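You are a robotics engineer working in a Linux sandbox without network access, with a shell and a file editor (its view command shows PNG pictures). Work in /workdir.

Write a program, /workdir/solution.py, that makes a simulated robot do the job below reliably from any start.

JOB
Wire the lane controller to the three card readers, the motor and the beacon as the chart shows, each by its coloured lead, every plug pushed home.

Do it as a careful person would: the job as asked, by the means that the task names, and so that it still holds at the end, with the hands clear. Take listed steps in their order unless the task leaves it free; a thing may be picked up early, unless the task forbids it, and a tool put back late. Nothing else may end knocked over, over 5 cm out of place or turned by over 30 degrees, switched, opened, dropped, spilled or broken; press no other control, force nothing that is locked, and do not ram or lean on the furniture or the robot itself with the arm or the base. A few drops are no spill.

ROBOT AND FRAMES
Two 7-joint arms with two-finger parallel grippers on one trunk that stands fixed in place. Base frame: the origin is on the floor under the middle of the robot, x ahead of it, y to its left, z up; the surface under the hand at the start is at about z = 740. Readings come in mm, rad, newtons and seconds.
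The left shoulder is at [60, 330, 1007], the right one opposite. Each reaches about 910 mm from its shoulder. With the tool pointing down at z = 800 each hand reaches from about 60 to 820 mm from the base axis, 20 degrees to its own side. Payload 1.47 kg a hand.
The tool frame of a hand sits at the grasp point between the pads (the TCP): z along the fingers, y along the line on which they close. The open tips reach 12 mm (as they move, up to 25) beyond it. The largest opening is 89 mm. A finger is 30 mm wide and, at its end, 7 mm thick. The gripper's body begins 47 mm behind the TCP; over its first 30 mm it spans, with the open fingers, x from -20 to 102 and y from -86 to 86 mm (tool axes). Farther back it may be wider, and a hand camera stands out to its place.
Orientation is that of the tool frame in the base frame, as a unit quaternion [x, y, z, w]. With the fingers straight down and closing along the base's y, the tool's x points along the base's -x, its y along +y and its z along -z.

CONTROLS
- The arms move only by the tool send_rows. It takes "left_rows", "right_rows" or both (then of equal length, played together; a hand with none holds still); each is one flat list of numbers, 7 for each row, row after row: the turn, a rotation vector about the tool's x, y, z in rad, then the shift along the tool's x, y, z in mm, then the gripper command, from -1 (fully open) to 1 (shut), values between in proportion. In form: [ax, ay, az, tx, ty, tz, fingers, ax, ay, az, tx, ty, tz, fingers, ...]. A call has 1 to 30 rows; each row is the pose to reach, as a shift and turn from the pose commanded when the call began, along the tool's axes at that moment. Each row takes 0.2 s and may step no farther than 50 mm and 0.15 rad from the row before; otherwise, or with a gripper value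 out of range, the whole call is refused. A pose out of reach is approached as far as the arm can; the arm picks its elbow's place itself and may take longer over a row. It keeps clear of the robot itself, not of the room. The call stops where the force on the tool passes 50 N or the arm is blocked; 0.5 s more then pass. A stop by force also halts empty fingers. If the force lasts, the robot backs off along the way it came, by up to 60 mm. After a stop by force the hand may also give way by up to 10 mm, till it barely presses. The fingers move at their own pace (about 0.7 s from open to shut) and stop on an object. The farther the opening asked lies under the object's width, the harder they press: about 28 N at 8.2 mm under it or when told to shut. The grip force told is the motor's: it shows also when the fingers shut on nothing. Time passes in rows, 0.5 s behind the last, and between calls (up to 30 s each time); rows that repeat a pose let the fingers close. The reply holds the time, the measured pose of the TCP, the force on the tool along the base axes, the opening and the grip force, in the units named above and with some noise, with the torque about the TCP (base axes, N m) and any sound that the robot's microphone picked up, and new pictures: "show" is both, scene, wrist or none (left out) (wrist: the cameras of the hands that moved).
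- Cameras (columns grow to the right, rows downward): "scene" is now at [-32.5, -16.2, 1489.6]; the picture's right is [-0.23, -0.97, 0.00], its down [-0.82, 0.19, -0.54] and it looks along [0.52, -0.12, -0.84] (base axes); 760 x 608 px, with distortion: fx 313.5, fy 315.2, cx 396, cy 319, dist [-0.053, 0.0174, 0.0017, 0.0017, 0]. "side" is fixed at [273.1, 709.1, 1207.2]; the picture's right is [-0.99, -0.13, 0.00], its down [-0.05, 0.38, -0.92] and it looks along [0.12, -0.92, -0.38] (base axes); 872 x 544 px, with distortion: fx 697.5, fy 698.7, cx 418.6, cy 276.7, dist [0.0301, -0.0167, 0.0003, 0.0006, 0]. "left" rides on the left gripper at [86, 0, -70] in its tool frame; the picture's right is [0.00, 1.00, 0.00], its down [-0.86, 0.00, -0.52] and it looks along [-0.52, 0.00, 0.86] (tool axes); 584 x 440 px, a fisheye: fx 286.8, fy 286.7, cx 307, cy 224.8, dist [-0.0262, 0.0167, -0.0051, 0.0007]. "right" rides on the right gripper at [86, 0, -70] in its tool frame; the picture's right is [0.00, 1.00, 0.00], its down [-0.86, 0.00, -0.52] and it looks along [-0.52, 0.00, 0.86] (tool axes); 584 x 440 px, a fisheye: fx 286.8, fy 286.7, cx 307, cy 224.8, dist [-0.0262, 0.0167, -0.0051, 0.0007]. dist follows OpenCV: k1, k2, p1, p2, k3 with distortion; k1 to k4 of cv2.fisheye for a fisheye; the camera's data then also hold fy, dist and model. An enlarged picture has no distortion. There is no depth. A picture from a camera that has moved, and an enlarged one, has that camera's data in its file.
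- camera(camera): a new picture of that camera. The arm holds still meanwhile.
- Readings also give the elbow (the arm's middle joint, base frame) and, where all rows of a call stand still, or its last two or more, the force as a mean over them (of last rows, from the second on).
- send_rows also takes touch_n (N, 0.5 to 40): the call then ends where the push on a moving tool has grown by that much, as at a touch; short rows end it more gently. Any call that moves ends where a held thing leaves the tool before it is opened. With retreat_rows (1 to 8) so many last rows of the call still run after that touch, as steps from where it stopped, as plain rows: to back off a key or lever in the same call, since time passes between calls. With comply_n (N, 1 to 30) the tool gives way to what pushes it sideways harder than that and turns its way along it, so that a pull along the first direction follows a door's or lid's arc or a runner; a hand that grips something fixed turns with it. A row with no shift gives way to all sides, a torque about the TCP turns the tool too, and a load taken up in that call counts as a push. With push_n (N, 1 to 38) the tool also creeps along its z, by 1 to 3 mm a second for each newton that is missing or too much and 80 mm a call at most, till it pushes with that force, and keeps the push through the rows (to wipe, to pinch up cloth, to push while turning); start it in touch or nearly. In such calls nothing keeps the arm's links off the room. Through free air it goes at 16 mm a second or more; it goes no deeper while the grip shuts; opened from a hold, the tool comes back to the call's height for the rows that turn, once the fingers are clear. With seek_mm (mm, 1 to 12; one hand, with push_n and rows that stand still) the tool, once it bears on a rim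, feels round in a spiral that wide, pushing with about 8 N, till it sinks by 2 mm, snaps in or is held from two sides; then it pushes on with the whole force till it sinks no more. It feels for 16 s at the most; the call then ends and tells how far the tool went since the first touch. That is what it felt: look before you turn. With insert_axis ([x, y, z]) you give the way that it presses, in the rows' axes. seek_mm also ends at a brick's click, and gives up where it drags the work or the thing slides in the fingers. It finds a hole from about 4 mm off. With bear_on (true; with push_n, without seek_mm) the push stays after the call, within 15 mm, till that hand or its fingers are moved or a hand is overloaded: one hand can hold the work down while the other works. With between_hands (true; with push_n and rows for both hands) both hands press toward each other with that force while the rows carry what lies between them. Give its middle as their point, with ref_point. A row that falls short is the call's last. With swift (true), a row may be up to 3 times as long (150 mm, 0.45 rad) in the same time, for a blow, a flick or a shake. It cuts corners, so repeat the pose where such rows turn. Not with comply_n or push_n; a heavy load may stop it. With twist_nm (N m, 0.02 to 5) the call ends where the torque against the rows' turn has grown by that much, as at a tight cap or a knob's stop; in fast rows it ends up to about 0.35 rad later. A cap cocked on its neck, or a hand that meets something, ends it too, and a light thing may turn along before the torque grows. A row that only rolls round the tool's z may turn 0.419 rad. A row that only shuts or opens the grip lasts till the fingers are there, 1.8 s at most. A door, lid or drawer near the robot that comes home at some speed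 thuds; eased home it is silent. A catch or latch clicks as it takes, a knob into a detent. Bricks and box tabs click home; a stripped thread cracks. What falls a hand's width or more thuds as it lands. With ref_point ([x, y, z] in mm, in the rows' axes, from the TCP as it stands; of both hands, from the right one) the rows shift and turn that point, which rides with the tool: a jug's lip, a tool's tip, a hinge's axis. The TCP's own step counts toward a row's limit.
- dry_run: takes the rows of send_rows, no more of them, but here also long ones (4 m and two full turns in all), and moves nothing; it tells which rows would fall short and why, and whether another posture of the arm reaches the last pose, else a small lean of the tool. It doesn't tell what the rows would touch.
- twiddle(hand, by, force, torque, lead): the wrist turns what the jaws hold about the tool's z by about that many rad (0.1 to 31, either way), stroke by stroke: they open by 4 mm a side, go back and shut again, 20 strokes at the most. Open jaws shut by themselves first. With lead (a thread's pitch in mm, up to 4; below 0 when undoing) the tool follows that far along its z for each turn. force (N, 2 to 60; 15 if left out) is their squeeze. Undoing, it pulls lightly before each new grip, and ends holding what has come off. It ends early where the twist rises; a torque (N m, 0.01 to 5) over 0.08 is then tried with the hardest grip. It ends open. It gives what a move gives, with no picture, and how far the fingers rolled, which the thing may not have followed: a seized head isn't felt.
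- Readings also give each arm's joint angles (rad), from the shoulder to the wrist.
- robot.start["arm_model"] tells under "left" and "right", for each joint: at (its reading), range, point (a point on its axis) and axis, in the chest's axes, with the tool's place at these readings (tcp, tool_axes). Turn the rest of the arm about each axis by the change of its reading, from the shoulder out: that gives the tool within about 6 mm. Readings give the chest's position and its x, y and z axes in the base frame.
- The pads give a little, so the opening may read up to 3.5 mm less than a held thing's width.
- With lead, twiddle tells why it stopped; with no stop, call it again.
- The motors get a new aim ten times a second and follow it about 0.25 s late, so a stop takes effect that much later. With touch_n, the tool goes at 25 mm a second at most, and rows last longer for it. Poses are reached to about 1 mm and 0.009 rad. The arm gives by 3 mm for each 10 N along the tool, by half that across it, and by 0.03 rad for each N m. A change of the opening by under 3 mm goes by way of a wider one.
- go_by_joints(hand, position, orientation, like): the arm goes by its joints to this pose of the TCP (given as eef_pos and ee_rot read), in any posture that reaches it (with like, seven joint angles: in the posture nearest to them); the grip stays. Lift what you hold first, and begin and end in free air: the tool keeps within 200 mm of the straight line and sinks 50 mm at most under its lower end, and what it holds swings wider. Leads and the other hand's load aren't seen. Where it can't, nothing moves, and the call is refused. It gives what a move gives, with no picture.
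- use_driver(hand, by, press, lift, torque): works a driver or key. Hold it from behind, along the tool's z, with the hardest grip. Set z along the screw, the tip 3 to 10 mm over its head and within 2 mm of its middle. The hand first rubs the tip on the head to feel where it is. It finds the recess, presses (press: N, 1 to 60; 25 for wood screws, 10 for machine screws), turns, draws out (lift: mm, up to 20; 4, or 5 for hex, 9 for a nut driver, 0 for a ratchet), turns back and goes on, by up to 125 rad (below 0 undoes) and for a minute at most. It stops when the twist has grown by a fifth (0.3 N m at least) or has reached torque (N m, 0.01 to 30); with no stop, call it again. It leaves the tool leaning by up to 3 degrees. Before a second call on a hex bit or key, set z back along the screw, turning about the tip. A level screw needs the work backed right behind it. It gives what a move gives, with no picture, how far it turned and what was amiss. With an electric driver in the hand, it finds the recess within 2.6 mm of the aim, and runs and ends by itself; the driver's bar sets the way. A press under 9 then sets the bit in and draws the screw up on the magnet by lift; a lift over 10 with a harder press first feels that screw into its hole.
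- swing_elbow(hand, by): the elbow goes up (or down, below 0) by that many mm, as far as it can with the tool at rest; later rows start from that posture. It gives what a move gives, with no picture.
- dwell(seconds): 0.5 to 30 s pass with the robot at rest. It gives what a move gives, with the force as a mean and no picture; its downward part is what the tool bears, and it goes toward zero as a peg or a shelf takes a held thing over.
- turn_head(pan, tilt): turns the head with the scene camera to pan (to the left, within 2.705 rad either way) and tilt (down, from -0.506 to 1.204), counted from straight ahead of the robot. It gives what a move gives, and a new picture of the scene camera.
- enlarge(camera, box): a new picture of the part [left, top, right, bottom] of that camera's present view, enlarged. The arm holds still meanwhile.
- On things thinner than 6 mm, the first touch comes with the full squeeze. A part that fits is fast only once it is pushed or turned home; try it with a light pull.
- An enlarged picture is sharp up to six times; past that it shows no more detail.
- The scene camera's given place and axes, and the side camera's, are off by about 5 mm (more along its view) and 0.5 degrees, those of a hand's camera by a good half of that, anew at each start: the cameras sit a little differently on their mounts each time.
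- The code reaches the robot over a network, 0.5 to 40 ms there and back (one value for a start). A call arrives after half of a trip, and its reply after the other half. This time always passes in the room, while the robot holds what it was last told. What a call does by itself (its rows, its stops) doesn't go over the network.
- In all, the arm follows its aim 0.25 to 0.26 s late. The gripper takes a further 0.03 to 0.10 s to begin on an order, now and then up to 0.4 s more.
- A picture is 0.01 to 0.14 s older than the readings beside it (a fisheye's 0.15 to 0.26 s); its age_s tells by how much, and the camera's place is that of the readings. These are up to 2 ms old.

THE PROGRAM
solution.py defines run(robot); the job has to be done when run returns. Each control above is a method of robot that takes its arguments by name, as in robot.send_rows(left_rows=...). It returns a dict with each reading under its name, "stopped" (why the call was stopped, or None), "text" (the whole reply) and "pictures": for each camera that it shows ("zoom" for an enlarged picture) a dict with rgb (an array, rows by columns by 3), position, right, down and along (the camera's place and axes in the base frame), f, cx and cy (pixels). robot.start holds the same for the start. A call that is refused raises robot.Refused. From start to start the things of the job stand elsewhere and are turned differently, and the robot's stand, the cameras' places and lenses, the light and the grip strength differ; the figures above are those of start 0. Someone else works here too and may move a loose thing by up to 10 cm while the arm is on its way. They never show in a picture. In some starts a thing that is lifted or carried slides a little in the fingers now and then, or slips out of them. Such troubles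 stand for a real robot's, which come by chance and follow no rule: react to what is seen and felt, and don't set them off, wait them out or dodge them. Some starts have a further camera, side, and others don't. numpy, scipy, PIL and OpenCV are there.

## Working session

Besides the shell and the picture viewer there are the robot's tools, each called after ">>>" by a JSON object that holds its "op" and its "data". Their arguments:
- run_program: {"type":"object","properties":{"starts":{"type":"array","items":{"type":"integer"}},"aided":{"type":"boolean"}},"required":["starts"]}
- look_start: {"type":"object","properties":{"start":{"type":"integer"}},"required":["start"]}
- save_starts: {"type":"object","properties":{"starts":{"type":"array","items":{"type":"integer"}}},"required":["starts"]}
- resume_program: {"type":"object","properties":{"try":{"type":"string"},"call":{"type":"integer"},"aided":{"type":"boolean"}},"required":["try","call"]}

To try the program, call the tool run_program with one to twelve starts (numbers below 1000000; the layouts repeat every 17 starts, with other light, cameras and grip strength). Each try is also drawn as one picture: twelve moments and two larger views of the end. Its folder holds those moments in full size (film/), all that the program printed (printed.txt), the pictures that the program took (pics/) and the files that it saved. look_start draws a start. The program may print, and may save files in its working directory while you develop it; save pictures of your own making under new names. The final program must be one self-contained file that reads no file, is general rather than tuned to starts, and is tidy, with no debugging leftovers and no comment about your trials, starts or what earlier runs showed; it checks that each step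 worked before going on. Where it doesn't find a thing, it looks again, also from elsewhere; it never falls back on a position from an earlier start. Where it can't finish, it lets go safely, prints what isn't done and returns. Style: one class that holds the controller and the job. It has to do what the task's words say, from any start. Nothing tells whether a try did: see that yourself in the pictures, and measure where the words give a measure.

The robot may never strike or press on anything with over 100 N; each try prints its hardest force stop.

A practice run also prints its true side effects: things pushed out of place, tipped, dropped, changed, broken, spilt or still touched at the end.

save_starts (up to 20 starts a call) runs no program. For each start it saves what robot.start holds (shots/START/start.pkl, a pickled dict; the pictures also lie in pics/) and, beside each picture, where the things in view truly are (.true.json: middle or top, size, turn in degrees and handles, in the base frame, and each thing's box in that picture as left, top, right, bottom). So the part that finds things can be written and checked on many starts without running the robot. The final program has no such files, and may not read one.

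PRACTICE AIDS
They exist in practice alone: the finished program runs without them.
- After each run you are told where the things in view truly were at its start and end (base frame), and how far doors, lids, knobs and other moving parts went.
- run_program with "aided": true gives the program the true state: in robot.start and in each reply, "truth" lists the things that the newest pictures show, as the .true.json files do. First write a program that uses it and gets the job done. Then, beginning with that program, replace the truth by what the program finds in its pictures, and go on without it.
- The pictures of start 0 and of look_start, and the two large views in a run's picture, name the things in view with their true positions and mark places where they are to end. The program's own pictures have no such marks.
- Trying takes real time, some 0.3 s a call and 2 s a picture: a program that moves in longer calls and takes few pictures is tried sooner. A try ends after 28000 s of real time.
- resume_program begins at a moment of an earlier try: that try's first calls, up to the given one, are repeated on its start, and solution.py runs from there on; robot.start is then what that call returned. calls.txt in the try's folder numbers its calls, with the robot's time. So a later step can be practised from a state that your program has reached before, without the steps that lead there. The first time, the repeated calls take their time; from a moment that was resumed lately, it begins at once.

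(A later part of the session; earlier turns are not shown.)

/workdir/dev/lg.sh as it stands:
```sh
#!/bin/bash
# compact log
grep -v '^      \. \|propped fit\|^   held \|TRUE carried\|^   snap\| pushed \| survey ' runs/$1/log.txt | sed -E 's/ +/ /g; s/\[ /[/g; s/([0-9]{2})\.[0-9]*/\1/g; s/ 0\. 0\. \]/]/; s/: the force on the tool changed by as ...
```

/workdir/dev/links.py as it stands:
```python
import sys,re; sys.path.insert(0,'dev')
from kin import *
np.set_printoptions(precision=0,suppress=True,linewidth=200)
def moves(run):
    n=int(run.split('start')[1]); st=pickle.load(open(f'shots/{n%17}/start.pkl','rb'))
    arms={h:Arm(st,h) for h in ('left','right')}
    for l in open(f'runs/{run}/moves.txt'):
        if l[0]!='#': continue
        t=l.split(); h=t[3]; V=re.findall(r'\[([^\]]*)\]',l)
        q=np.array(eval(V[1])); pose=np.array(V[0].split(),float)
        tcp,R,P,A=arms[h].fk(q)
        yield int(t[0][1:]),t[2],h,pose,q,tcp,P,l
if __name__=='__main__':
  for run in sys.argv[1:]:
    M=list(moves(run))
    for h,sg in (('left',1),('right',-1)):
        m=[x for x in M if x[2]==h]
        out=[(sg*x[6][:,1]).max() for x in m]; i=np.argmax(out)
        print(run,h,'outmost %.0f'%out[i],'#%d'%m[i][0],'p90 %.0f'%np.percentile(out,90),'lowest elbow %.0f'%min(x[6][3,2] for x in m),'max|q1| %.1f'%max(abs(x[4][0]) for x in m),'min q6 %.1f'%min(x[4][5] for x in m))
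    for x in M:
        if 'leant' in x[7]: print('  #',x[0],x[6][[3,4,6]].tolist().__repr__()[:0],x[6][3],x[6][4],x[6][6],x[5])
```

View /workdir/v/t.png

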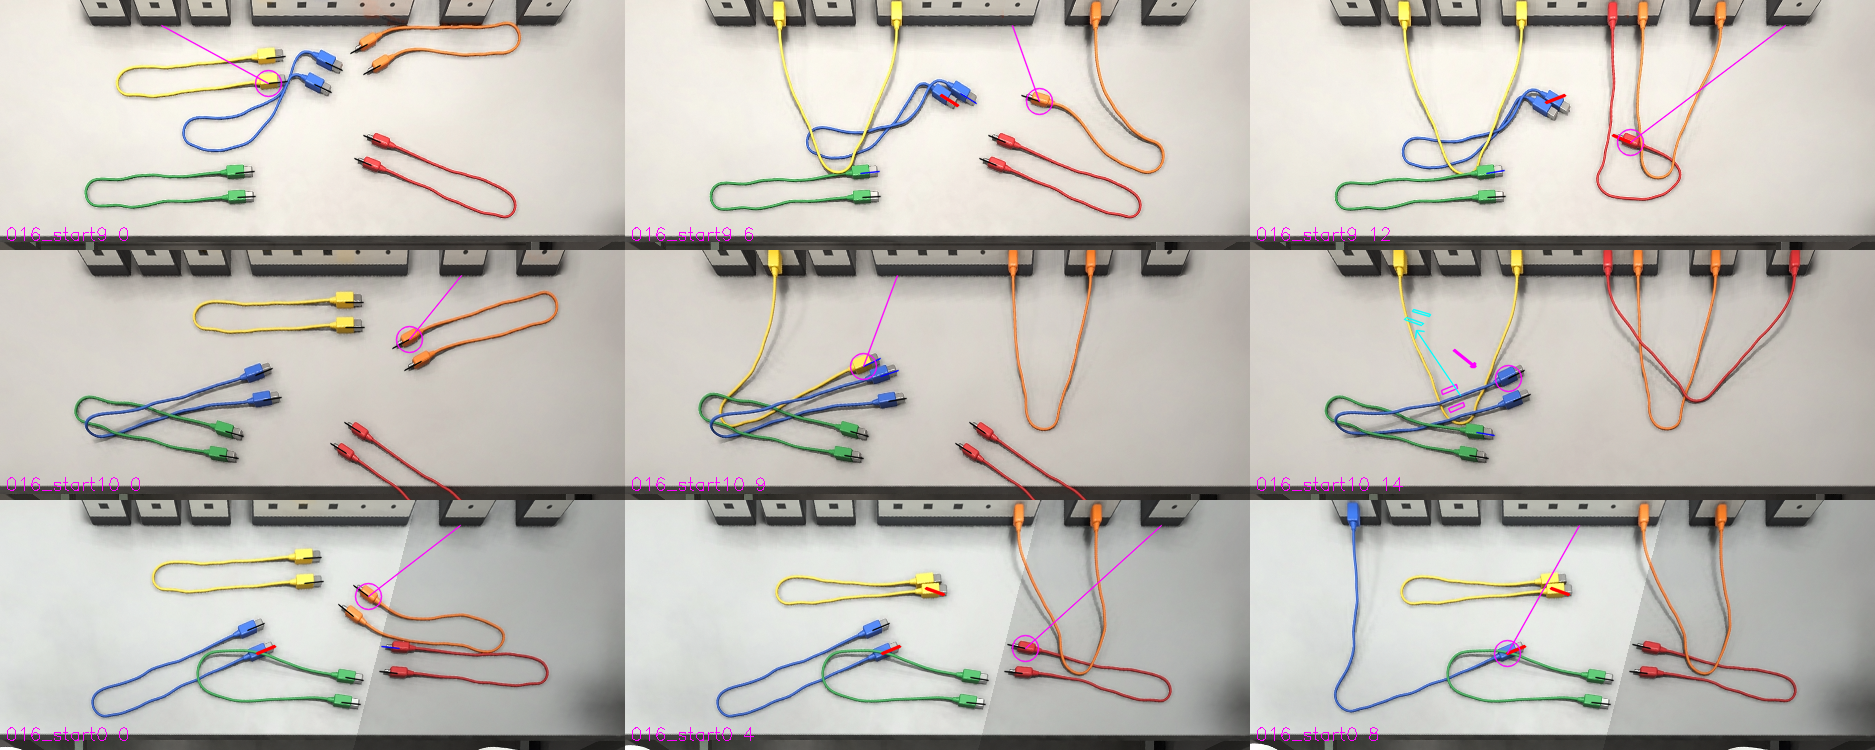

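>>> {"op": "run_program", "data": {"starts": [17,25,26,27]}}

```text
start 17: the program ran to its end; ended at 594 s after 298 calls; force stops 0; side effects: none; picture: runs/017_start17/film.png
truly, at the start (base frame, mm): yellow lead middle [485.0, 57.0, 743.0]; yellow plug middle [472.0, -81.0, 747.0], turned -177.0 degrees; yellow plug middle [512.0, -79.0, 747.0], turned -177.0 degrees; green lead middle [318.0, -9.0, 747.0]; green plug middle [281.0, -141.0, 747.0], turned 172.0 degrees; green plug middle [320.0, -147.0, 747.0], turned 172.0 degrees; blue lead middle [317.0, 145.0, 743.0]; blue plug middle [359.0, -6.0, 747.0], turned -157.0 degrees; blue plug middle [396.0, 10.0, 747.0], turned -157.0 degrees; red lead middle [338.0, -366.0, 743.0]; red plug middle [328.0, -229.0, 747.0], turned -4.0 degrees; red plug middle [368.0, -232.0, 747.0], turned -4.0 degrees; orange lead middle [397.0, -296.0, 743.0]; orange plug middle [420.0, -158.0, 747.0], turned -37.0 degrees; orange plug middle [452.0, -182.0, 747.0], turned -37.0 degrees
truly, at the end (base frame, mm): yellow lead middle [444.0, 69.0, 761.0]; yellow plug middle [552.0, 150.0, 780.0], turned -89.0 degrees; yellow plug middle [552.0, -27.0, 780.0], turned -91.0 degrees; green lead middle [419.0, 1.0, 761.0]; green plug middle [553.0, -74.0, 780.0], turned -90.0 degrees; green plug middle [552.0, 70.0, 780.0], turned -90.0 degrees; blue lead middle [430.0, 56.0, 758.0]; blue plug middle [552.0, -120.0, 780.0], turned -90.0 degrees; blue plug middle [552.0, 230.0, 780.0], turned -90.0 degrees; red lead middle [457.0, -332.0, 761.0]; red plug middle [551.0, -166.0, 780.0], turned -89.0 degrees; red plug middle [551.0, -450.0, 780.0], turned -90.0 degrees; orange lead middle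 [421.0, -286.0, 760.0]; orange plug middle [551.0, -212.0, 781.0], turned -90.0 degrees; orange plug middle [551.0, -330.0, 781.0], turned -91.0 degrees
Done: every plug is home.
steps 13 tows 2 setbacks 1 leant 0 refused 0

start 25: the program ran to its end; ended at 519 s after 251 calls; force stops 0; side effects: none; picture: runs/017_start25/film.png
truly, at the start (base frame, mm): yellow lead middle [468.0, 156.0, 743.0]; yellow plug middle [447.0, 19.0, 747.0], turned 179.0 degrees; yellow plug middle [487.0, 18.0, 747.0], turned -179.0 degrees; green lead middle [309.0, 228.0, 743.0]; green plug middle [279.0, 92.0, 747.0], turned 176.0 degrees; green plug middle [319.0, 89.0, 747.0], turned 176.0 degrees; blue lead middle [503.0, 68.0, 743.0]; blue plug middle [441.0, -76.0, 747.0], turned 164.0 degrees; blue plug middle [480.0, -87.0, 747.0], turned 164.0 degrees; red lead middle [421.0, -306.0, 743.0]; red plug middle [396.0, -171.0, 747.0], turned 2.0 degrees; red plug middle [436.0, -169.0, 747.0], turned 2.0 degrees; orange lead middle [330.0, -149.0, 743.0]; orange plug middle [356.0, -14.0, 747.0], turned -19.0 degrees; orange plug middle [394.0, -27.0, 747.0], turned -19.0 degrees
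truly, at the end (base frame, mm): yellow lead middle [433.0, 175.0, 758.0]; yellow plug middle [552.0, 72.0, 780.0], turned -92.0 degrees; yellow plug middle [552.0, 250.0, 780.0], turned -90.0 degrees; green lead middle [420.0, 102.0, 762.0]; green plug middle [552.0, 26.0, 780.0], turned -90.0 degrees; green plug middle [552.0, 170.0, 780.0], turned -90.0 degrees; blue lead middle [477.0, 146.0, 766.0]; blue plug middle [552.0, -20.0, 780.0], turned -91.0 degrees; blue plug middle [552.0, 330.0, 780.0], turned -90.0 degrees; red lead middle [439.0, -208.0, 760.0]; red plug middle [551.0, -66.0, 780.0], turned -90.0 degrees; red plug middle [551.0, -350.0, 780.0], turned -90.0 degrees; orange lead middle [419.0, -174.0, 760.0]; orange plug middle [550.0, -112.0, 781.0], turned -90.0 degrees; orange plug middle [551.0, -230.0, 780.0], turned -90.0 degrees
Done: every plug is home.
steps 10 tows 0 setbacks 0 leant 0 refused 0

start 26: the program ran to its end; ended at 680 s after 341 calls; force stops 0; side effects: none; picture: runs/017_start26/film.png
truly, at the start (base frame, mm): yellow lead middle [531.0, 165.0, 743.0]; yellow plug middle [523.0, 27.0, 747.0], turned -175.0 degrees; yellow plug middle [563.0, 30.0, 747.0], turned -175.0 degrees; green lead middle [352.0, 216.0, 743.0]; green plug middle [339.0, 77.0, 747.0], turned -177.0 degrees; green plug middle [379.0, 79.0, 747.0], turned -177.0 degrees; blue lead middle [478.0, 58.0, 743.0]; blue plug middle [519.0, -47.0, 747.0], turned 153.0 degrees; blue plug middle [555.0, -65.0, 747.0], turned 153.0 degrees; red lead middle [360.0, -270.0, 743.0]; red plug middle [391.0, -136.0, 747.0], turned -21.0 degrees; red plug middle [428.0, -151.0, 747.0], turned -21.0 degrees; orange lead middle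 [593.0, -270.0, 743.0]; orange plug middle [551.0, -150.0, 747.0], turned 30.0 degrees; orange plug middle [586.0, -130.0, 747.0], turned 30.0 degrees
truly, at the end (base frame, mm): yellow lead middle [488.0, 111.0, 756.0]; yellow plug middle [602.0, 200.0, 780.0], turned -89.0 degrees; yellow plug middle [602.0, 22.0, 779.0], turned -91.0 degrees; green lead middle [470.0, 50.0, 760.0]; green plug middle [602.0, -24.0, 780.0], turned -90.0 degrees; green plug middle [602.0, 120.0, 780.0], turned -90.0 degrees; blue lead middle [517.0, 92.0, 761.0]; blue plug middle [602.0, 280.0, 780.0], turned -90.0 degrees; blue plug middle [603.0, -70.0, 780.0], turned -90.0 degrees; red lead middle [489.0, -258.0, 762.0]; red plug middle [601.0, -116.0, 781.0], turned -90.0 degrees; red plug middle [601.0, -400.0, 780.0], turned -90.0 degrees; orange lead middle [482.0, -225.0, 757.0]; orange plug middle [601.0, -280.0, 781.0], turned -89.0 degrees; orange plug middle [601.0, -162.0, 780.0], turned -90.0 degrees
Done: every plug is home.
steps 16 tows 4 setbacks 1 leant 0 refused 0

start 27: the program ran to its end; ended at 656 s after 336 calls; force stops 0; side effects: none; picture: runs/017_start27/film.png
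truly, at the start (base frame, mm): yellow lead middle [650.0, 192.0, 743.0]; yellow plug middle [632.0, 54.0, 747.0], turned -179.0 degrees; yellow plug middle [672.0, 54.0, 747.0], turned -179.0 degrees; green lead middle [478.0, 383.0, 745.0]; green plug middle [427.0, 254.0, 747.0], turned 171.0 degrees; green plug middle [465.0, 245.0, 747.0], turned 164.0 degrees; blue lead middle [493.0, 339.0, 753.0]; blue plug middle [514.0, 185.0, 748.0], turned -120.0 degrees; blue plug middle [555.0, 198.0, 748.0], turned -114.0 degrees; red lead middle [372.0, -70.0, 736.0]; red plug middle [430.0, 54.0, 747.0], turned -34.0 degrees; red plug middle [463.0, 31.0, 747.0], turned -34.0 degrees; orange lead middle [642.0, -183.0, 743.0]; orange plug middle [577.0, -66.0, 747.0], turned 28.0 degrees; orange plug middle [612.0, -47.0, 747.0], turned 28.0 degrees
truly, at the end (base frame, mm): yellow lead middle [649.0, 307.0, 761.0]; yellow plug middle [702.0, 350.0, 780.0], turned -90.0 degrees; yellow plug middle [702.0, 172.0, 781.0], turned -90.0 degrees; green lead middle [570.0, 201.0, 760.0]; green plug middle [702.0, 126.0, 781.0], turned -90.0 degrees; green plug middle [702.0, 270.0, 780.0], turned -90.0 degrees; blue lead middle [581.0, 255.0, 757.0]; blue plug middle [702.0, 80.0, 780.0], turned -90.0 degrees; blue plug middle [702.0, 430.0, 780.0], turned -90.0 degrees; red lead middle [589.0, -108.0, 762.0]; red plug middle [701.0, 34.0, 780.0], turned -90.0 degrees; red plug middle [701.0, -250.0, 781.0], turned -90.0 degrees; orange lead middle [570.0, -64.0, 757.0]; orange plug middle [701.0, -12.0, 780.0], turned -90.0 degrees; orange plug middle [700.0, -130.0, 780.0], turned -90.0 degrees
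Done: every plug is home.
steps 15 tows 3 setbacks 2 leant 0 refused 0
```

```bash
cd /workdir; cp -r src src_v3; for r in 017_start17 017_start26 017_start27; do echo == $r; dev/lg.sh $r | grep -v 'inspected\|lowered\|took'; done; python3 dev/links.py 017_start17 017_start25 017_start26 017_start27
```

```text
== 017_start17
#48 WIRE yellow [473 -78 747 273] fit 0.89 -> 1 left 0.26
#69 TOW yellow [507 -47 747 280] fit 0.90 left at [498 11 743 460] grip [498 6.3 768 640 14 0. ] to [430 63 768 -46 14 0. ] laid [467 22 747 313] cost 99 cpu 2.4
#84 WIRE yellow [467 20 747 291] fit 0.91 -> 3 right 0.26
#104 WIRE red [369 -232 747 84] fit 0.87 fl -> 9 right 0.1
#126 WIRE red [329 -230 747 81] fit 0.89 -> 6 right 0.26
#146 WIRE orange [452 -181 747 53] fit 0.86 -> 8 right 0.26
#167 WIRE orange [420 -160 747 43] fit 0.86 -> 7 right 0.26
#187 WIRE blue [397 12 747 293] fit 0.92 -> 0 left 0.26
#208 WIRE blue [360 -2.8 747 293] fit 0.89 COV fl -> 5 right 0.1
Setback: a lead lies across a blue plug.
#219 TOW blue [360 -2.8 747 293] fit 0.89 COV fl right at [337 52 743 473] grip [335 54 769 496 20 0. ] to [281 79 769 140 20 0. ] laid [328 38 747 320 ] cost 188 cpu 1.4
#234 WIRE blue [334 39 747 316] fit 0.96 fl -> 5 right 0.1
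#256 WIRE green [325 -114 747 275] fit 0.90 -> 2 right 0.26
#277 WIRE green [282 -137 747 269] fit 0.89 -> 4 right 0.26
Done: every plug is home.
== 017_start26
#52 WIRE yellow [522 27 747 276] fit 0.91 -> 1 left 0.26
#72 TOW yellow [560 35 747 285] fit 0.91 left at [546 93 743 469] grip [548 88 768 649 14 0. ] to [475 140 768 -37 14 0. ] laid [514 102 747 318] cost 100 cpu 2.6
#87 WIRE yellow [519 99 747 294] fit 0.91 -> 3 left 0.26
#107 WIRE blue [519 -45 747 243] fit 0.93 -> 0 left 0.26
#128 TOW blue [547 -47 747 241] fit 0.93 left at [531 13 743 513] grip [535 11 768 693 14 0. ] to [473 52 768 -1.4 14 0. ] laid [518 -5.8 747 267 ] cost 182 cpu 2.2
#143 WIRE blue [539 -30 747 234] fit 0.93 -> 5 right 0.1
#164 TOW orange [549 -150 747 118] fit 0.88 right at [571 -239 743 261] grip [569 -241 769 398 31 0. ] to [453 -314 769 28 31 0. ] laid [514 -239 747 65] cost 271 cpu 2.1
#179 WIRE orange [552 -209 747 77] fit 0.89 fl -> 8 right 0.26
Setback: the right hand has no room there.
#190 WIRE orange [517 -227 747 71] fit 0.88 -> 8 right 0.26
#210 TOW orange [555 -207 747 82] fit 0.88 right at [542 -264 743 234] grip [545 -260 768 414 14 0. ] to [471 -271 768 5.5 14 0. ] laid [518 -244 747 33 ] cost 108 cpu 1.
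#225 WIRE orange [522 -214 747 83] fit 0.89 -> 7 right 0.26
#245 WIRE orange [598 -279 779 0.] fit 0.77 IN -> 8 right 0.26
#259 WIRE red [426 -151 747 67] fit 0.90 -> 9 right 0.26
#280 WIRE red [390 -137 747 77] fit 0.90 -> 6 right 0.26
#300 WIRE green [378 80 747 274] fit 0.89 -> 2 left 0.26
#320 WIRE green [338 77 747 268] fit 0.86 -> 4 left 0.26
Done: every plug is home.
== 017_start27
#52 WIRE orange [612 -47 747 117] fit 0.88 -> 8 right 0.26
#73 WIRE orange [577 -68 747 96] fit 0.89 -> 7 right 0.26
#94 WIRE yellow [631 55 747 271] fit 0.91 -> 1 left 0.26
#115 TOW yellow [667 79 747 273] fit 0.91 left at [666 127 743 453] grip [665 128 769 676 31 0. ] to [575 183 769 -35 31 0. ] laid [615 152 747 324] cost 211 cpu 1.7
#130 WIRE yellow [601 149 747 271] fit 0.92 -> 3 left 0.26
#150 WIRE blue [553 198 747 287] fit 0.94 -> 0 left 0.26
Setback: a blue plug stands on its narrow side.
#165 WIRE red [463 31 747 55] fit 0.94 -> 9 right 0.26
#186 WIRE red [433 49 747 96] fit 0.91 -> 6 left 0.26
#207 WIRE blue [514 186 747 280] fit 0.93 -> 0 left 0.26
Setback: a blue plug stands on its narrow side.
#222 TOW blue [553 198 747 287] fit 0.94 left at [543 245 743 467 ] grip [545 240 768 647 14 0. ] to [535 283 772 -90 14 54] laid [552 241 747 269] cost 66 cpu 2.2
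#237 WIRE blue [556 234 747 267] fit 0.93 -> 0 left 0.26
#258 TOW blue [521 191 747 278] fit 0.95 left at [514 250 743 462] grip [515 245 768 642 14 0. ] to [503 318 772 -87 14 54] laid [520 265 747 267] cost 101 cpu 1.5
#273 WIRE blue [526 261 747 276] fit 0.93 -> 5 left 0.26
#294 WIRE green [463 246 747 262] fit 0.92 -> 2 left 0.26
#315 WIRE green [426 255 747 259] fit 0.89 -> 4 left 0.26
Done: every plug is home.
017_start17 left outmost 462 #82 p90 411 lowest elbow 1232 max|q1| 1.4 min q6 0.0
017_start17 right outmost 505 #25 p90 456 lowest elbow 1129 max|q1| 2.4 min q6 -0.7
017_start25 left outmost 461 #249 p90 393 lowest elbow 1162 max|q1| 1.5 min q6 -0.3
017_start25 right outmost 461 #2 p90 396 lowest elbow 1162 max|q1| 1.6 min q6 -0.4
017_start26 left outmost 461 #70 p90 422 lowest elbow 1108 max|q1| 1.7 min q6 -1.1
017_start26 right outmost 462 #32 p90 401 lowest elbow 1148 max|q1| 2.3 min q6 -0.5
017_start27 left outmost 589 #266 p90 461 lowest elbow 1098 max|q1| 1.6 min q6 -1.0
017_start27 right outmost 460 #71 p90 419 lowest elbow 1141 max|q1| 2.3 min q6 -0.7
```

View /workdir/runs/017_start27/film.png

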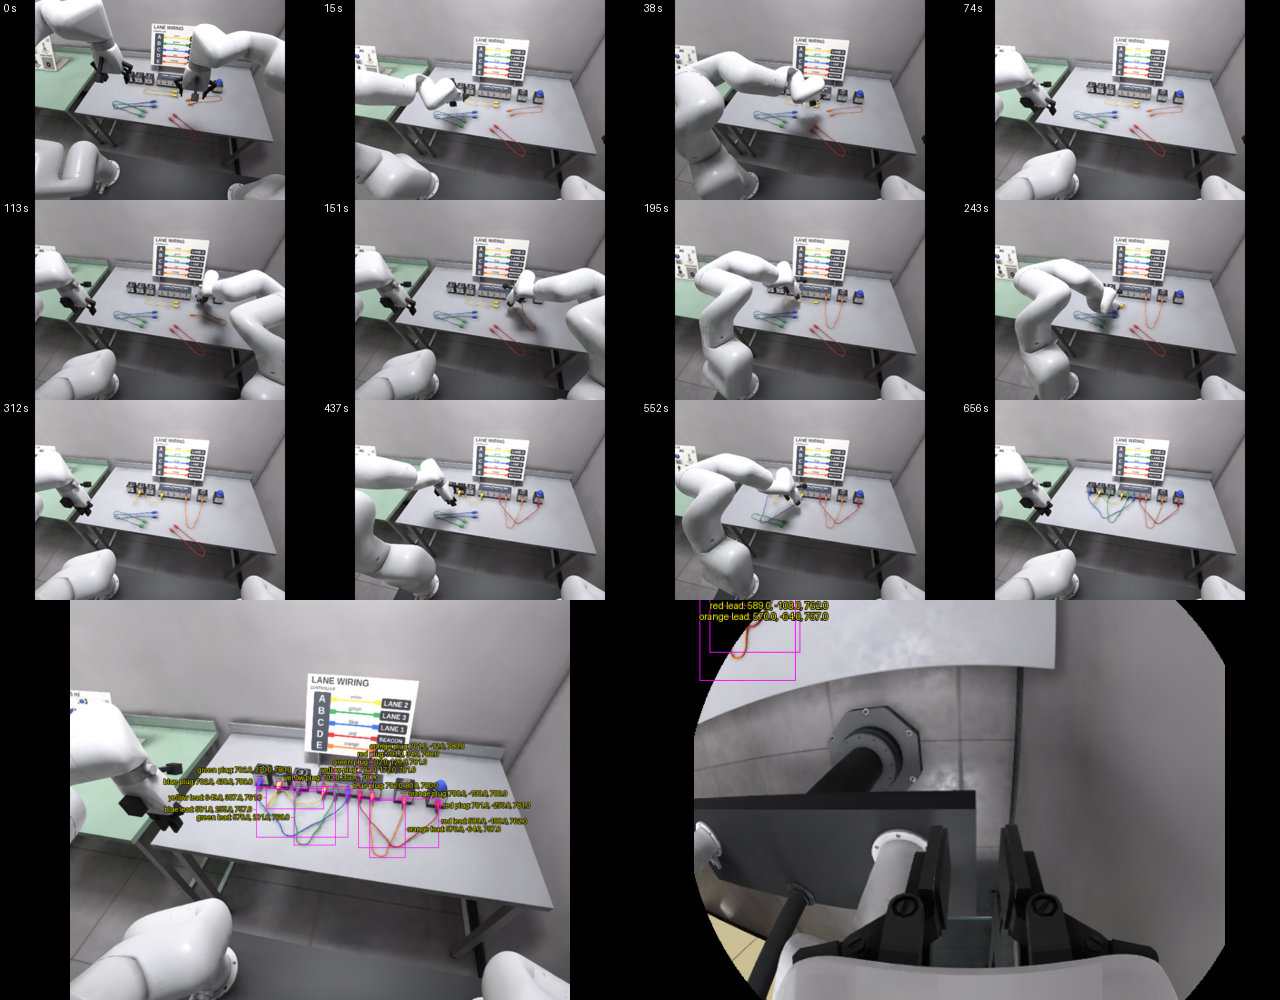

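>>> {"op": "run_program", "data": {"starts": [18,19,21,22,23,28,29]}}

```text
start 18: the program ran to its end; ended at 841 s after 455 calls; force stops 0; side effects: none; picture: runs/018_start18/film.png
truly, at the start (base frame, mm): yellow lead middle [666.0, 214.0, 743.0]; yellow plug middle [644.0, 76.0, 747.0], turned 176.0 degrees; yellow plug middle [674.0, 79.0, 747.0], turned 180.0 degrees; green lead middle [492.0, 24.0, 743.0]; green plug middle [456.0, -95.0, 747.0], turned 147.0 degrees; green plug middle [490.0, -116.0, 747.0], turned 147.0 degrees; blue lead middle [590.0, 236.0, 743.0]; blue plug middle [520.0, 96.0, 747.0], turned 161.0 degrees; blue plug middle [558.0, 83.0, 747.0], turned 161.0 degrees; red lead middle [583.0, -204.0, 743.0]; red plug middle [594.0, -67.0, 747.0], turned -13.0 degrees; red plug middle [631.0, -77.0, 747.0], turned -15.0 degrees; orange lead middle [613.0, -321.0, 743.0]; orange plug middle [651.0, -189.0, 747.0], turned -17.0 degrees; orange plug middle [675.0, -202.0, 747.0], turned -28.0 degrees
truly, at the end (base frame, mm): yellow lead middle [574.0, 113.0, 756.0]; yellow plug middle [702.0, 22.0, 780.0], turned -90.0 degrees; yellow plug middle [702.0, 200.0, 780.0], turned -90.0 degrees; green lead middle [575.0, 44.0, 757.0]; green plug middle [702.0, -24.0, 781.0], turned -90.0 degrees; green plug middle [702.0, 120.0, 780.0], turned -90.0 degrees; blue lead middle [581.0, 106.0, 760.0]; blue plug middle [702.0, -69.0, 780.0], turned -91.0 degrees; blue plug middle [702.0, 280.0, 780.0], turned -89.0 degrees; red lead middle [589.0, -258.0, 760.0]; red plug middle [701.0, -116.0, 781.0], turned -90.0 degrees; red plug middle [701.0, -400.0, 780.0], turned -90.0 degrees; orange lead middle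 [569.0, -218.0, 761.0]; orange plug middle [700.0, -162.0, 781.0], turned -90.0 degrees; orange plug middle [701.0, -280.0, 781.0], turned -90.0 degrees
Done: every plug is home.
steps 24 tows 4 setbacks 10 leant 0 refused 0

start 19: the program ran to its end; ended at 580 s after 295 calls; force stops 0; side effects: none; picture: runs/018_start19/film.png
truly, at the start (base frame, mm): yellow lead middle [542.0, 330.0, 743.0]; yellow plug middle [560.0, 192.0, 747.0], turned -165.0 degrees; yellow plug middle [598.0, 203.0, 747.0], turned -165.0 degrees; green lead middle [374.0, 264.0, 744.0]; green plug middle [322.0, 140.0, 747.0], turned 176.0 degrees; green plug middle [363.0, 120.0, 747.0], turned 167.0 degrees; blue lead middle [398.0, 288.0, 745.0]; blue plug middle [420.0, 132.0, 747.0], turned -166.0 degrees; blue plug middle [458.0, 144.0, 747.0], turned -165.0 degrees; red lead middle [441.0, -117.0, 743.0]; red plug middle [387.0, 10.0, 747.0], turned 15.0 degrees; red plug middle [426.0, 20.0, 747.0], turned 15.0 degrees; orange lead middle [523.0, -95.0, 743.0]; orange plug middle [522.0, 42.0, 747.0], turned -8.0 degrees; orange plug middle [562.0, 37.0, 747.0], turned -8.0 degrees
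truly, at the end (base frame, mm): yellow lead middle [493.0, 283.0, 756.0]; yellow plug middle [602.0, 350.0, 780.0], turned -90.0 degrees; yellow plug middle [602.0, 173.0, 780.0], turned -91.0 degrees; green lead middle [470.0, 203.0, 762.0]; green plug middle [602.0, 126.0, 781.0], turned -90.0 degrees; green plug middle [602.0, 270.0, 780.0], turned -89.0 degrees; blue lead middle [506.0, 258.0, 763.0]; blue plug middle [602.0, 81.0, 780.0], turned -91.0 degrees; blue plug middle [602.0, 430.0, 780.0], turned -89.0 degrees; red lead middle [507.0, -112.0, 771.0]; red plug middle [601.0, 34.0, 781.0], turned -90.0 degrees; red plug middle [601.0, -250.0, 781.0], turned -90.0 degrees; orange lead middle [523.0, -136.0, 777.0]; orange plug middle [601.0, -130.0, 780.0], turned -90.0 degrees; orange plug middle [600.0, -12.0, 780.0], turned -89.0 degrees
Done: every plug is home.
steps 12 tows 2 setbacks 0 leant 0 refused 3

start 21: the program ran to its end; ended at 624 s after 306 calls; force stops 0; side effects: none; picture: runs/018_start21/film.png
truly, at the start (base frame, mm): yellow lead middle [582.0, 287.0, 743.0]; yellow plug middle [535.0, 164.0, 747.0], turned 154.0 degrees; yellow plug middle [571.0, 146.0, 747.0], turned 154.0 degrees; green lead middle [278.0, 52.0, 739.0]; green plug middle [326.0, -79.0, 747.0], turned -152.0 degrees; green plug middle [361.0, -60.0, 747.0], turned -152.0 degrees; blue lead middle [525.0, 130.0, 743.0]; blue plug middle [556.0, 17.0, 747.0], turned 154.0 degrees; blue plug middle [592.0, 0.0, 747.0], turned 154.0 degrees; red lead middle [517.0, -323.0, 743.0]; red plug middle [488.0, -189.0, 747.0], turned 4.0 degrees; red plug middle [528.0, -186.0, 747.0], turned 4.0 degrees; orange lead middle [425.0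, -151.0, 743.0]; orange plug middle [411.0, -14.0, 747.0], turned -3.0 degrees; orange plug middle [451.0, -16.0, 747.0], turned -3.0 degrees
truly, at the end (base frame, mm): yellow lead middle [487.0, 164.0, 758.0]; yellow plug middle [602.0, 250.0, 780.0], turned -90.0 degrees; yellow plug middle [602.0, 73.0, 780.0], turned -93.0 degrees; green lead middle [470.0, 101.0, 760.0]; green plug middle [602.0, 27.0, 781.0], turned -91.0 degrees; green plug middle [602.0, 170.0, 780.0], turned -90.0 degrees; blue lead middle [505.0, 159.0, 763.0]; blue plug middle [602.0, 330.0, 780.0], turned -90.0 degrees; blue plug middle [602.0, -20.0, 781.0], turned -91.0 degrees; red lead middle [489.0, -208.0, 760.0]; red plug middle [601.0, -66.0, 780.0], turned -90.0 degrees; red plug middle [601.0, -350.0, 780.0], turned -90.0 degrees; orange lead middle [469.0, -174.0, 760.0]; orange plug middle [601.0, -112.0, 780.0], turned -90.0 degrees; orange plug middle [601.0, -230.0, 781.0], turned -90.0 degrees
Done: every plug is home.
steps 13 tows 3 setbacks 0 leant 0 refused 0

start 22: the program ran to its end; ended at 2053 s after 870 calls; force stops 0; side effects: none; picture: runs/018_start22/film.png
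truly, at the start (base frame, mm): yellow lead middle [499.0, 94.0, 743.0]; yellow plug middle [539.0, -40.0, 747.0], turned -154.0 degrees; yellow plug middle [575.0, -21.0, 747.0], turned -156.0 degrees; green lead middle [309.0, 163.0, 743.0]; green plug middle [311.0, 24.0, 747.0], turned -171.0 degrees; green plug middle [351.0, 30.0, 747.0], turned -171.0 degrees; blue lead middle [456.0, 191.0, 744.0]; blue plug middle [397.0, 47.0, 747.0], turned 165.0 degrees; blue plug middle [433.0, 36.0, 747.0], turned 171.0 degrees; red lead middle [327.0, -243.0, 743.0]; red plug middle [324.0, -106.0, 747.0], turned -7.0 degrees; red plug middle [364.0, -111.0, 747.0], turned -7.0 degrees; orange lead middle [502.0, -398.0, 743.0]; orange plug middle [502.0, -261.0, 747.0], turned -8.0 degrees; orange plug middle [542.0, -267.0, 747.0], turned -8.0 degrees
truly, at the end (base frame, mm): yellow lead middle [492.0, 117.0, 758.0]; yellow plug middle [602.0, 200.0, 780.0], turned -89.0 degrees; yellow plug middle [602.0, 22.0, 780.0], turned -91.0 degrees; green lead middle [417.0, 162.0, 752.0]; green plug middle [311.0, 22.0, 747.0], turned 173.0 degrees; green plug middle [602.0, 120.0, 780.0], turned -90.0 degrees; blue lead middle [481.0, 105.0, 758.0]; blue plug middle [602.0, -70.0, 780.0], turned -90.0 degrees; blue plug middle [602.0, 280.0, 780.0], turned -90.0 degrees; red lead middle [636.0, -462.0, 750.0]; red plug middle [509.0, -469.0, 747.0], turned 76.0 degrees; red plug middle [601.0, -400.0, 780.0], turned -89.0 degrees; orange lead middle [469.0, -223.0, 757.0]; orange plug middle [600.0, -162.0, 779.0], turned -90.0 degrees; orange plug middle [601.0, -280.0, 780.0], turned -90.0 degrees
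Not done: these leads aren't wired: green, red.
steps 45 tows 11 setbacks 20 leant 0 refused 0

start 23: the program ran to its end; ended at 564 s after 287 calls; force stops 0; side effects: none; picture: runs/018_start23/film.png
truly, at the start (base frame, mm): yellow lead middle [685.0, 290.0, 751.0]; yellow plug middle [641.0, 162.0, 747.0], turned 163.0 degrees; yellow plug middle [680.0, 150.0, 747.0], turned 163.0 degrees; green lead middle [384.0, 303.0, 740.0]; green plug middle [431.0, 172.0, 747.0], turned -152.0 degrees; green plug middle [466.0, 190.0, 747.0], turned -152.0 degrees; blue lead middle [601.0, 261.0, 743.0]; blue plug middle [521.0, 127.0, 747.0], turned 157.0 degrees; blue plug middle [557.0, 111.0, 747.0], turned 157.0 degrees; red lead middle [502.0, -267.0, 743.0]; red plug middle [492.0, -130.0, 747.0], turned -4.0 degrees; red plug middle [532.0, -133.0, 747.0], turned -4.0 degrees; orange lead middle [584.0, -121.0, 743.0]; orange plug middle [592.0, 18.0, 747.0], turned -19.0 degrees; orange plug middle [630.0, 5.0, 747.0], turned -19.0 degrees
truly, at the end (base frame, mm): yellow lead middle [601.0, 232.0, 757.0]; yellow plug middle [702.0, 300.0, 780.0], turned -90.0 degrees; yellow plug middle [702.0, 122.0, 780.0], turned -91.0 degrees; green lead middle [570.0, 151.0, 759.0]; green plug middle [702.0, 76.0, 780.0], turned -90.0 degrees; green plug middle [702.0, 220.0, 780.0], turned -90.0 degrees; blue lead middle [600.0, 208.0, 761.0]; blue plug middle [702.0, 30.0, 780.0], turned -90.0 degrees; blue plug middle [702.0, 380.0, 780.0], turned -90.0 degrees; red lead middle [604.0, -177.0, 758.0]; red plug middle [701.0, -16.0, 780.0], turned -89.0 degrees; red plug middle [701.0, -300.0, 780.0], turned -90.0 degrees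; orange lead middle [573.0, -128.0, 757.0]; orange plug middle [701.0, -62.0, 780.0], turned -90.0 degrees; orange plug middle [701.0, -180.0, 780.0], turned -90.0 degrees
Done: every plug is home.
steps 12 tows 2 setbacks 0 leant 0 refused 0

start 28: the program ran to its end; ended at 515 s after 259 calls; force stops 0; side effects: none; picture: runs/018_start28/film.png
truly, at the start (base frame, mm): yellow lead middle [498.0, 185.0, 743.0]; yellow plug middle [532.0, 47.0, 747.0], turned -160.0 degrees; yellow plug middle [567.0, 67.0, 747.0], turned -155.0 degrees; green lead middle [395.0, 205.0, 744.0]; green plug middle [336.0, 79.0, 747.0], turned 160.0 degrees; green plug middle [371.0, 69.0, 749.0], turned 161.0 degrees; blue lead middle [402.0, 94.0, 743.0]; blue plug middle [476.0, -43.0, 747.0], turned -145.0 degrees; blue plug middle [510.0, -20.0, 747.0], turned -145.0 degrees; red lead middle [413.0, -206.0, 743.0]; red plug middle [354.0, -82.0, 747.0], turned 17.0 degrees; red plug middle [392.0, -71.0, 747.0], turned 17.0 degrees; orange lead middle [514.0, -317.0, 743.0]; orange plug middle [498.0, -180.0, 747.0], turned -2.0 degrees; orange plug middle [538.0, -181.0, 747.0], turned -2.0 degrees
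truly, at the end (base frame, mm): yellow lead middle [487.0, 163.0, 758.0]; yellow plug middle [602.0, 250.0, 780.0], turned -90.0 degrees; yellow plug middle [602.0, 72.0, 780.0], turned -91.0 degrees; green lead middle [470.0, 106.0, 762.0]; green plug middle [602.0, 26.0, 781.0], turned -90.0 degrees; green plug middle [602.0, 170.0, 780.0], turned -89.0 degrees; blue lead middle [511.0, 173.0, 764.0]; blue plug middle [602.0, -19.0, 780.0], turned -92.0 degrees; blue plug middle [602.0, 330.0, 780.0], turned -90.0 degrees; red lead middle [499.0, -213.0, 759.0]; red plug middle [600.0, -66.0, 781.0], turned -90.0 degrees; red plug middle [601.0, -350.0, 781.0], turned -90.0 degrees; orange lead middle [470.0, -183.0, 757.0]; orange plug middle [601.0, -112.0, 780.0], turned -89.0 degrees; orange plug middle [601.0, -230.0, 780.0], turned -90.0 degrees
Done: every plug is home.
steps 10 tows 0 setbacks 0 leant 0 refused 0

start 29: the program ran to its end; ended at 523 s after 261 calls; force stops 0; side effects: none; picture: runs/018_start29/film.png
truly, at the start (base frame, mm): yellow lead middle [624.0, 260.0, 743.0]; yellow plug middle [662.0, 126.0, 747.0], turned -156.0 degrees; yellow plug middle [698.0, 142.0, 747.0], turned -156.0 degrees; green lead middle [471.0, 200.0, 744.0]; green plug middle [424.0, 70.0, 747.0], turned 167.0 degrees; green plug middle [462.0, 61.0, 747.0], turned 167.0 degrees; blue lead middle [442.0, 295.0, 744.0]; blue plug middle [503.0, 156.0, 747.0], turned -150.0 degrees; blue plug middle [539.0, 168.0, 747.0], turned -149.0 degrees; red lead middle [511.0, -146.0, 743.0]; red plug middle [435.0, -32.0, 747.0], turned 25.0 degrees; red plug middle [471.0, -15.0, 747.0], turned 25.0 degrees; orange lead middle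 [623.0, -246.0, 743.0]; orange plug middle [581.0, -115.0, 747.0], turned 9.0 degrees; orange plug middle [621.0, -109.0, 747.0], turned 9.0 degrees
truly, at the end (base frame, mm): yellow lead middle [587.0, 215.0, 755.0]; yellow plug middle [702.0, 300.0, 780.0], turned -89.0 degrees; yellow plug middle [702.0, 122.0, 780.0], turned -91.0 degrees; green lead middle [571.0, 160.0, 761.0]; green plug middle [702.0, 76.0, 781.0], turned -90.0 degrees; green plug middle [702.0, 220.0, 780.0], turned -90.0 degrees; blue lead middle [604.0, 221.0, 761.0]; blue plug middle [702.0, 30.0, 780.0], turned -91.0 degrees; blue plug middle [702.0, 380.0, 780.0], turned -90.0 degrees; red lead middle [601.0, -162.0, 759.0]; red plug middle [701.0, -16.0, 781.0], turned -90.0 degrees; red plug middle [701.0, -300.0, 781.0], turned -90.0 degrees; orange lead middle [570.0, -135.0, 757.0]; orange plug middle [701.0, -62.0, 780.0], turned -88.0 degrees; orange plug middle [701.0, -180.0, 780.0], turned -90.0 degrees
Done: every plug is home.
steps 10 tows 0 setbacks 0 leant 0 refused 0
```

```bash
cd /workdir; dev/lg.sh 018_start22 | grep -v 'lowered' | head -150
```

```text
#48 WIRE orange [542 -267 747 80] fit 0.87 -> 8 right 0.26
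 #53 inspected orange [541 -266 747 81] fit 0.91
 #57 took 14 asked 0 27
#68 WIRE orange [518 -220 747 38] fit 0.87 -> 6 right 0.26
 #73 inspected orange [518 -219 747 38] fit 0.92
 #77 took 14 asked 0 27
#88 WIRE yellow [539 -39 747 295] fit 0.90 -> 1 left 0.26
 #93 inspected yellow [539 -39 747 295] fit 0.92
 #97 took 15 asked 0 28
#109 TOW yellow [573 -17 747 297] fit 0.90 left at [552 26 743 481] grip [555 21 768 661 14 0. ] to [474 57 768 -22 14 0. ] laid [511 36 747 333] cost 98 cpu 2.2
 #116 took 3.2 asked 0 25
#124 WIRE yellow [519 16 747 305] fit 0.92 -> 3 left 0.26
 #129 inspected yellow [519 15 747 305] fit 0.92
 #133 took 16 asked 0 28
#144 WIRE blue [427 40 747 262] fit 0.92 fl -> 0 left 0.1
 #149 inspected blue [426 39 747 261] fit 0.93
Setback: the left hand met something.
#158 WIRE blue [397 49 747 263] fit 0.91 fl -> 0 left 0.1
 #163 inspected blue [397 48 747 263] fit 0.92
 !#165 send_rows stopped in row 7 (left hand) touch [] [([0.5, -0.1, 1.5], 24)] []
Setback: the left hand met something.
#171 WIRE red [364 -111 747 81] fit 0.96 -> 9 right 0.26
 #176 inspected red [364 -110 747 82] fit 0.92
 #180 took 13 asked 0 28
#192 WIRE red [326 -109 747 99] fit 0.89 -> 7 right 0.26
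 #197 inspected red [325 -107 747 100] fit 0.88
 #201 took 13 asked 0 27
 !#205 send_rows stopped in row 8 (right hand): the force on the tool changed by as much as was asked; the commanded pose now lies on the row's line, as far along as t []
Setback: the right hand met something.
 !#207 send_rows stopped in row 16 (right hand): the force on the tool changed by as much as was asked; the commanded pose now lies on the row's line, as far along as [] 
#214 WIRE orange [598 -157 780 -0.] fit 0.80 IN -> 6 right 0.26
 #217 inspected orange [599 -161 780 -0.1] fit 0.91
 #221 took 13 asked 0 27
#228 WIRE red [327 -111 747 103] fit 0.89 -> 7 right 0.26
 #233 inspected red [326 -110 747 104] fit 0.91
 #237 took 13 asked 0 27
 !#241 send_rows stopped in row 9 (right hand): the force on the tool changed by as much as was asked; the commanded pose now lies on the row's line, as far along as t []
Setback: the right hand met something.
#249 TOW red [327 -114 747 104] fit 0.89 right at [341 -159 743 284] grip [340 -154 768 464 14 0. ] to [353 -197 768 104 14 0. ] laid [341 -157 747 104] cost 56 cpu 1.8
 #256 took 3.3 asked 0 27
#264 WIRE red [346 -154 747 103] fit 0.89 -> 7 right 0.26
 #269 inspected red [344 -153 747 104] fit 0.91
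 #273 took 14 asked 0 28
 !#277 send_rows stopped in row 8 (right hand): the force on the tool changed by as much as was asked; the commanded pose now lies on the row's line, as far along as t []
Setback: the right hand met something.
 !#279 send_rows stopped in row 16 (right hand): the force on the tool changed by as much as was asked; the commanded pose now lies on the row's line, as far along as [] 
#286 WIRE orange [598 -157 780 -0.] fit 0.80 IN -> 6 right 0.26
 #289 inspected orange [600 -161 780 -0.1] fit 0.90
 #293 took 14 asked 0 27
#300 WIRE red [346 -155 747 104] fit 0.89 -> 7 right 0.26
 #305 inspected red [345 -154 747 104] fit 0.92
 #309 took 14 asked 0 28
 !#313 send_rows stopped in row 8 (right hand): the force on the tool changed by as much as was asked; the commanded pose now lies on the row's line, as far along as t []
Setback: the right hand met something.
#321 WIRE orange [599 -157 780 -0.] fit 0.80 IN -> 6 right 0.26
 #324 inspected orange [600 -161 780 0.1] fit 0.90
 #328 took 13 asked 0 27
#335 TOW red [346 -155 747 103] fit 0.89 right at [367 -272 743 265] grip [367 -277 768 265 14 0. ] to [323 -405 768 -113 14 0. ] laid [343 -282 747 84] cost 153 cpu 1.7
 #342 took 2.5 asked 0 27
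#350 WIRE red [347 -279 747 97] fit 0.89 -> 7 right 0.26
 #355 inspected red [345 -277 747 97] fit 0.92
 #359 took 14 asked 0 28
 !#363 send_rows stopped in row 9 (right hand): the force on the tool changed by as much as was asked; the commanded pose now lies on the row's line, as far along as t []
Setback: the right hand met something.
#371 WIRE orange [598 -157 780 -0.] fit 0.80 IN -> 6 right 0.26
 #374 inspected orange [600 -162 780 -0.] fit 0.90
 #378 took 14 asked 0 27
#385 WIRE red [347 -278 747 97] fit 0.89 -> 7 right 0.26
 #390 inspected red [346 -276 747 98] fit 0.91
 #394 took 14 asked 0 27
 !#398 send_rows stopped in row 9 (right hand): the force on the tool changed by as much as was asked; the commanded pose now lies on the row's line, as far along as t []
Setback: the right hand met something.
#406 TOW red [347 -278 747 99] fit 0.89 right at [356 -325 743 274] grip [355 -320 768 454 14 0. ] to [364 -364 768 94 14 0. ] laid [355 -322 747 99] cost 56 cpu 1.7
 #413 took 2.9 asked 0 27
#421 WIRE red [361 -321 747 96] fit 0.90 -> 7 right 0.26
 #426 inspected red [360 -319 747 97] fit 0.91
 #430 took 13 asked 0 28
 !#434 send_rows stopped in row 8 (right hand): the force on the tool changed by as much as was asked; the commanded pose now lies on the row's line, as far along as t []
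Setback: the right hand met something.
#442 WIRE red [361 -320 747 97] fit 0.90 -> 7 right 0.26
 #447 inspected red [360 -318 747 97] fit 0.91
 #451 took 14 asked 0 28
 !#455 send_rows stopped in row 9 (right hand): the force on the tool changed by as much as was asked; the commanded pose now lies on the row's line, as far along as t []
Setback: the right hand met something.
#463 TOW red [361 -319 747 98] fit 0.90 right at [370 -366 743 278] grip [369 -361 768 458 14 0. ] to [377 -405 768 98 14 0. ] laid [369 -363 747 98] cost 56 cpu 1.4
 #470 took 3.0 asked 0 28
#478 WIRE red [372 -361 747 98] fit 0.90 -> 7 right 0.26
 #483 inspected red [371 -359 747 99] fit 0.91
 #487 took 13 asked 0 28
 !#491 send_rows stopped in row 9 (right hand): the force on the tool changed by as much as was asked; the commanded pose now lies on the row's line, as far along as t []
Setback: the right hand met something.
#499 WIRE red [373 -362 747 99] fit 0.90 -> 7 right 0.26
 #504 inspected red [372 -360 747 100] fit 0.91
 #508 took 14 asked 0 28
 !#512 send_rows stopped in row 7 (right hand): the force on the tool changed by as much as was asked; the commanded pose now lies on the row's line, as far along as t []
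Setback: the right hand met something.
#520 WIRE orange [598 -157 780 -0.] fit 0.80 IN -> 6 right 0.26
 #523 inspected orange [600 -161 780 -0.1] fit 0.90
 #527 took 14 asked 0 27
#534 TOW red [373 -362 747 99] fit 0.89 right at [383 -409 743 279] grip [382 -404 768 459 14 0. ] to [391 -448 768 99 14 0. ] laid [382 -406 747 99] cost 56 cpu 1.5
 #541 took 3.4 asked 0 27
#549 WIRE red [382 -402 747 102] fit 0.90 -> 7 right 0.26
 #554 inspected red [380 -401 747 102] fit 0.90
 #558 took 13 asked 0 28
 !#562 send_rows stopped in row 8 (right hand): the force on the tool changed by as much as was asked; the commanded pose now lies on the row's line, as far along as t []
Setback: the right hand met something.
#570 WIRE red [381 -400 747 103] fit 0.89 -> 7 right 0.26
 #575 inspected red [380 -399 747 104] fit 0.92
 #579 took 14 asked 0 27
 !#583 send_rows stopped in row 8 (right hand): the force on the tool changed by as much as was asked; the commanded pose now lies on the row's line, as far along as t []
Setback: the right hand met something.
#591 TOW red [381 -401 747 104] fit 0.90 right at [395 -447 743 284] grip [393 -441 768 464 14 0. ] to [406 -485 768 104 14 0. ] laid [394 -444 747 104] cost 56 cpu 1.6
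 #598 took 3.0 asked 0 27
#606 WIRE red [384 -436 747 117] fit 0.88 -> 7 right 0.26
 #611 inspected red [383 -435 747 117] fit 0.91
 #615 took 13 asked 0 28
 !#619 send_rows stopped in row 9 (right hand): the force on the tool changed by as much as was asked; the commanded pose now lies on the row's line, as far along as t []
Setback: the right hand met something.
#627 WIRE red [382 -436 747 117] fit 0.89 -> 7 right 0.26
 #632 inspected red [381 -435 747 117] fit 0.91
 #636 took 13 asked 0 27
 !#640 send_rows stopped in row 8 (right hand): the force on the tool changed by as much as was asked; the commanded pose now lies on the row's line, as far along as t []
Setback: the right hand met something.
#648 TOW red [381 -438 747 117] fit 0.89 right at [404 -480 743 297] grip [407 -485 768 297 14 0. ] to [478 -449 768 1.6 14 0. ] laid [424 -451 747 181] cost 101 cpu 1.8
 #655 took 2.6 asked 0 27
#663 WIRE red [407 -427 747 141] fit 0.90 -> 7 right 0.26
 #668 inspected red [406 -426 747 140] fit 0.92
 #672 took 14 asked 0 27
 !#676 send_rows stopped in row 8 (right hand): the force on the tool changed by as much as was asked; the commanded pose now lies on the row's line, as far along as t []
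Setback: the right hand met something.
#684 WIRE red [407 -428 747 137] fit 0.90 -> 7 right 0.26
 #689 inspected red [406 -427 747 136] fit 0.91
 #693 took 14 asked 0 27
 !#697 send_rows stopped in row 8 (right hand): the force on the tool changed by as much as was asked; the commanded pose now lies on the row's line, as far along as t []
Setback: the right hand met something.
#705 WIRE orange [598 -157 780 -0.] fit 0.80 IN -> 6 right 0.26
 #708 inspected orange [599 -162 780 -0.3] fit 0.90
 #712 took 14 asked 0 27
#719 TOW red [406 -426 747 134] fit 0.90 right at [439 -461 743 314 ] grip [436 -457 768 494 14 0. ] to [467 -490 768 134 14 0. ] laid [437 -459 747 134 ] cost 56 cpu 1.9
 #726 took 3.4 asked 0 27
#734 WIRE red [437 -458 747 133] fit 0.90 -> 7 right 0.26
 #739 inspected red [436 -457 747 132] fit 0.89
 #743 took 14 asked 0 28
 !#747 send_rows stopped in row 8 (right hand): the force on the tool changed by as much as was asked; the commanded pose now lies on the row's line, as far along as t []
Setback: the right hand met something.
#755 WIRE red [436 -457 747 129] fit 0.90 -> 7 right 0.26
 #760 inspected red [435 -456 747 129] fit 0.91
 #764 took 14 asked 0 27
 !#768 send_rows stopped in row 8 (right hand): the force on the tool changed by as much as was asked; the commanded pose now lies on the row's line, as far along as t []
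Setback: the right hand met something.
```

```bash
cd /workdir && rm -f v/t.png; python3 dev/steps.py 018_start22 0 18
```

```text
(no output)
```

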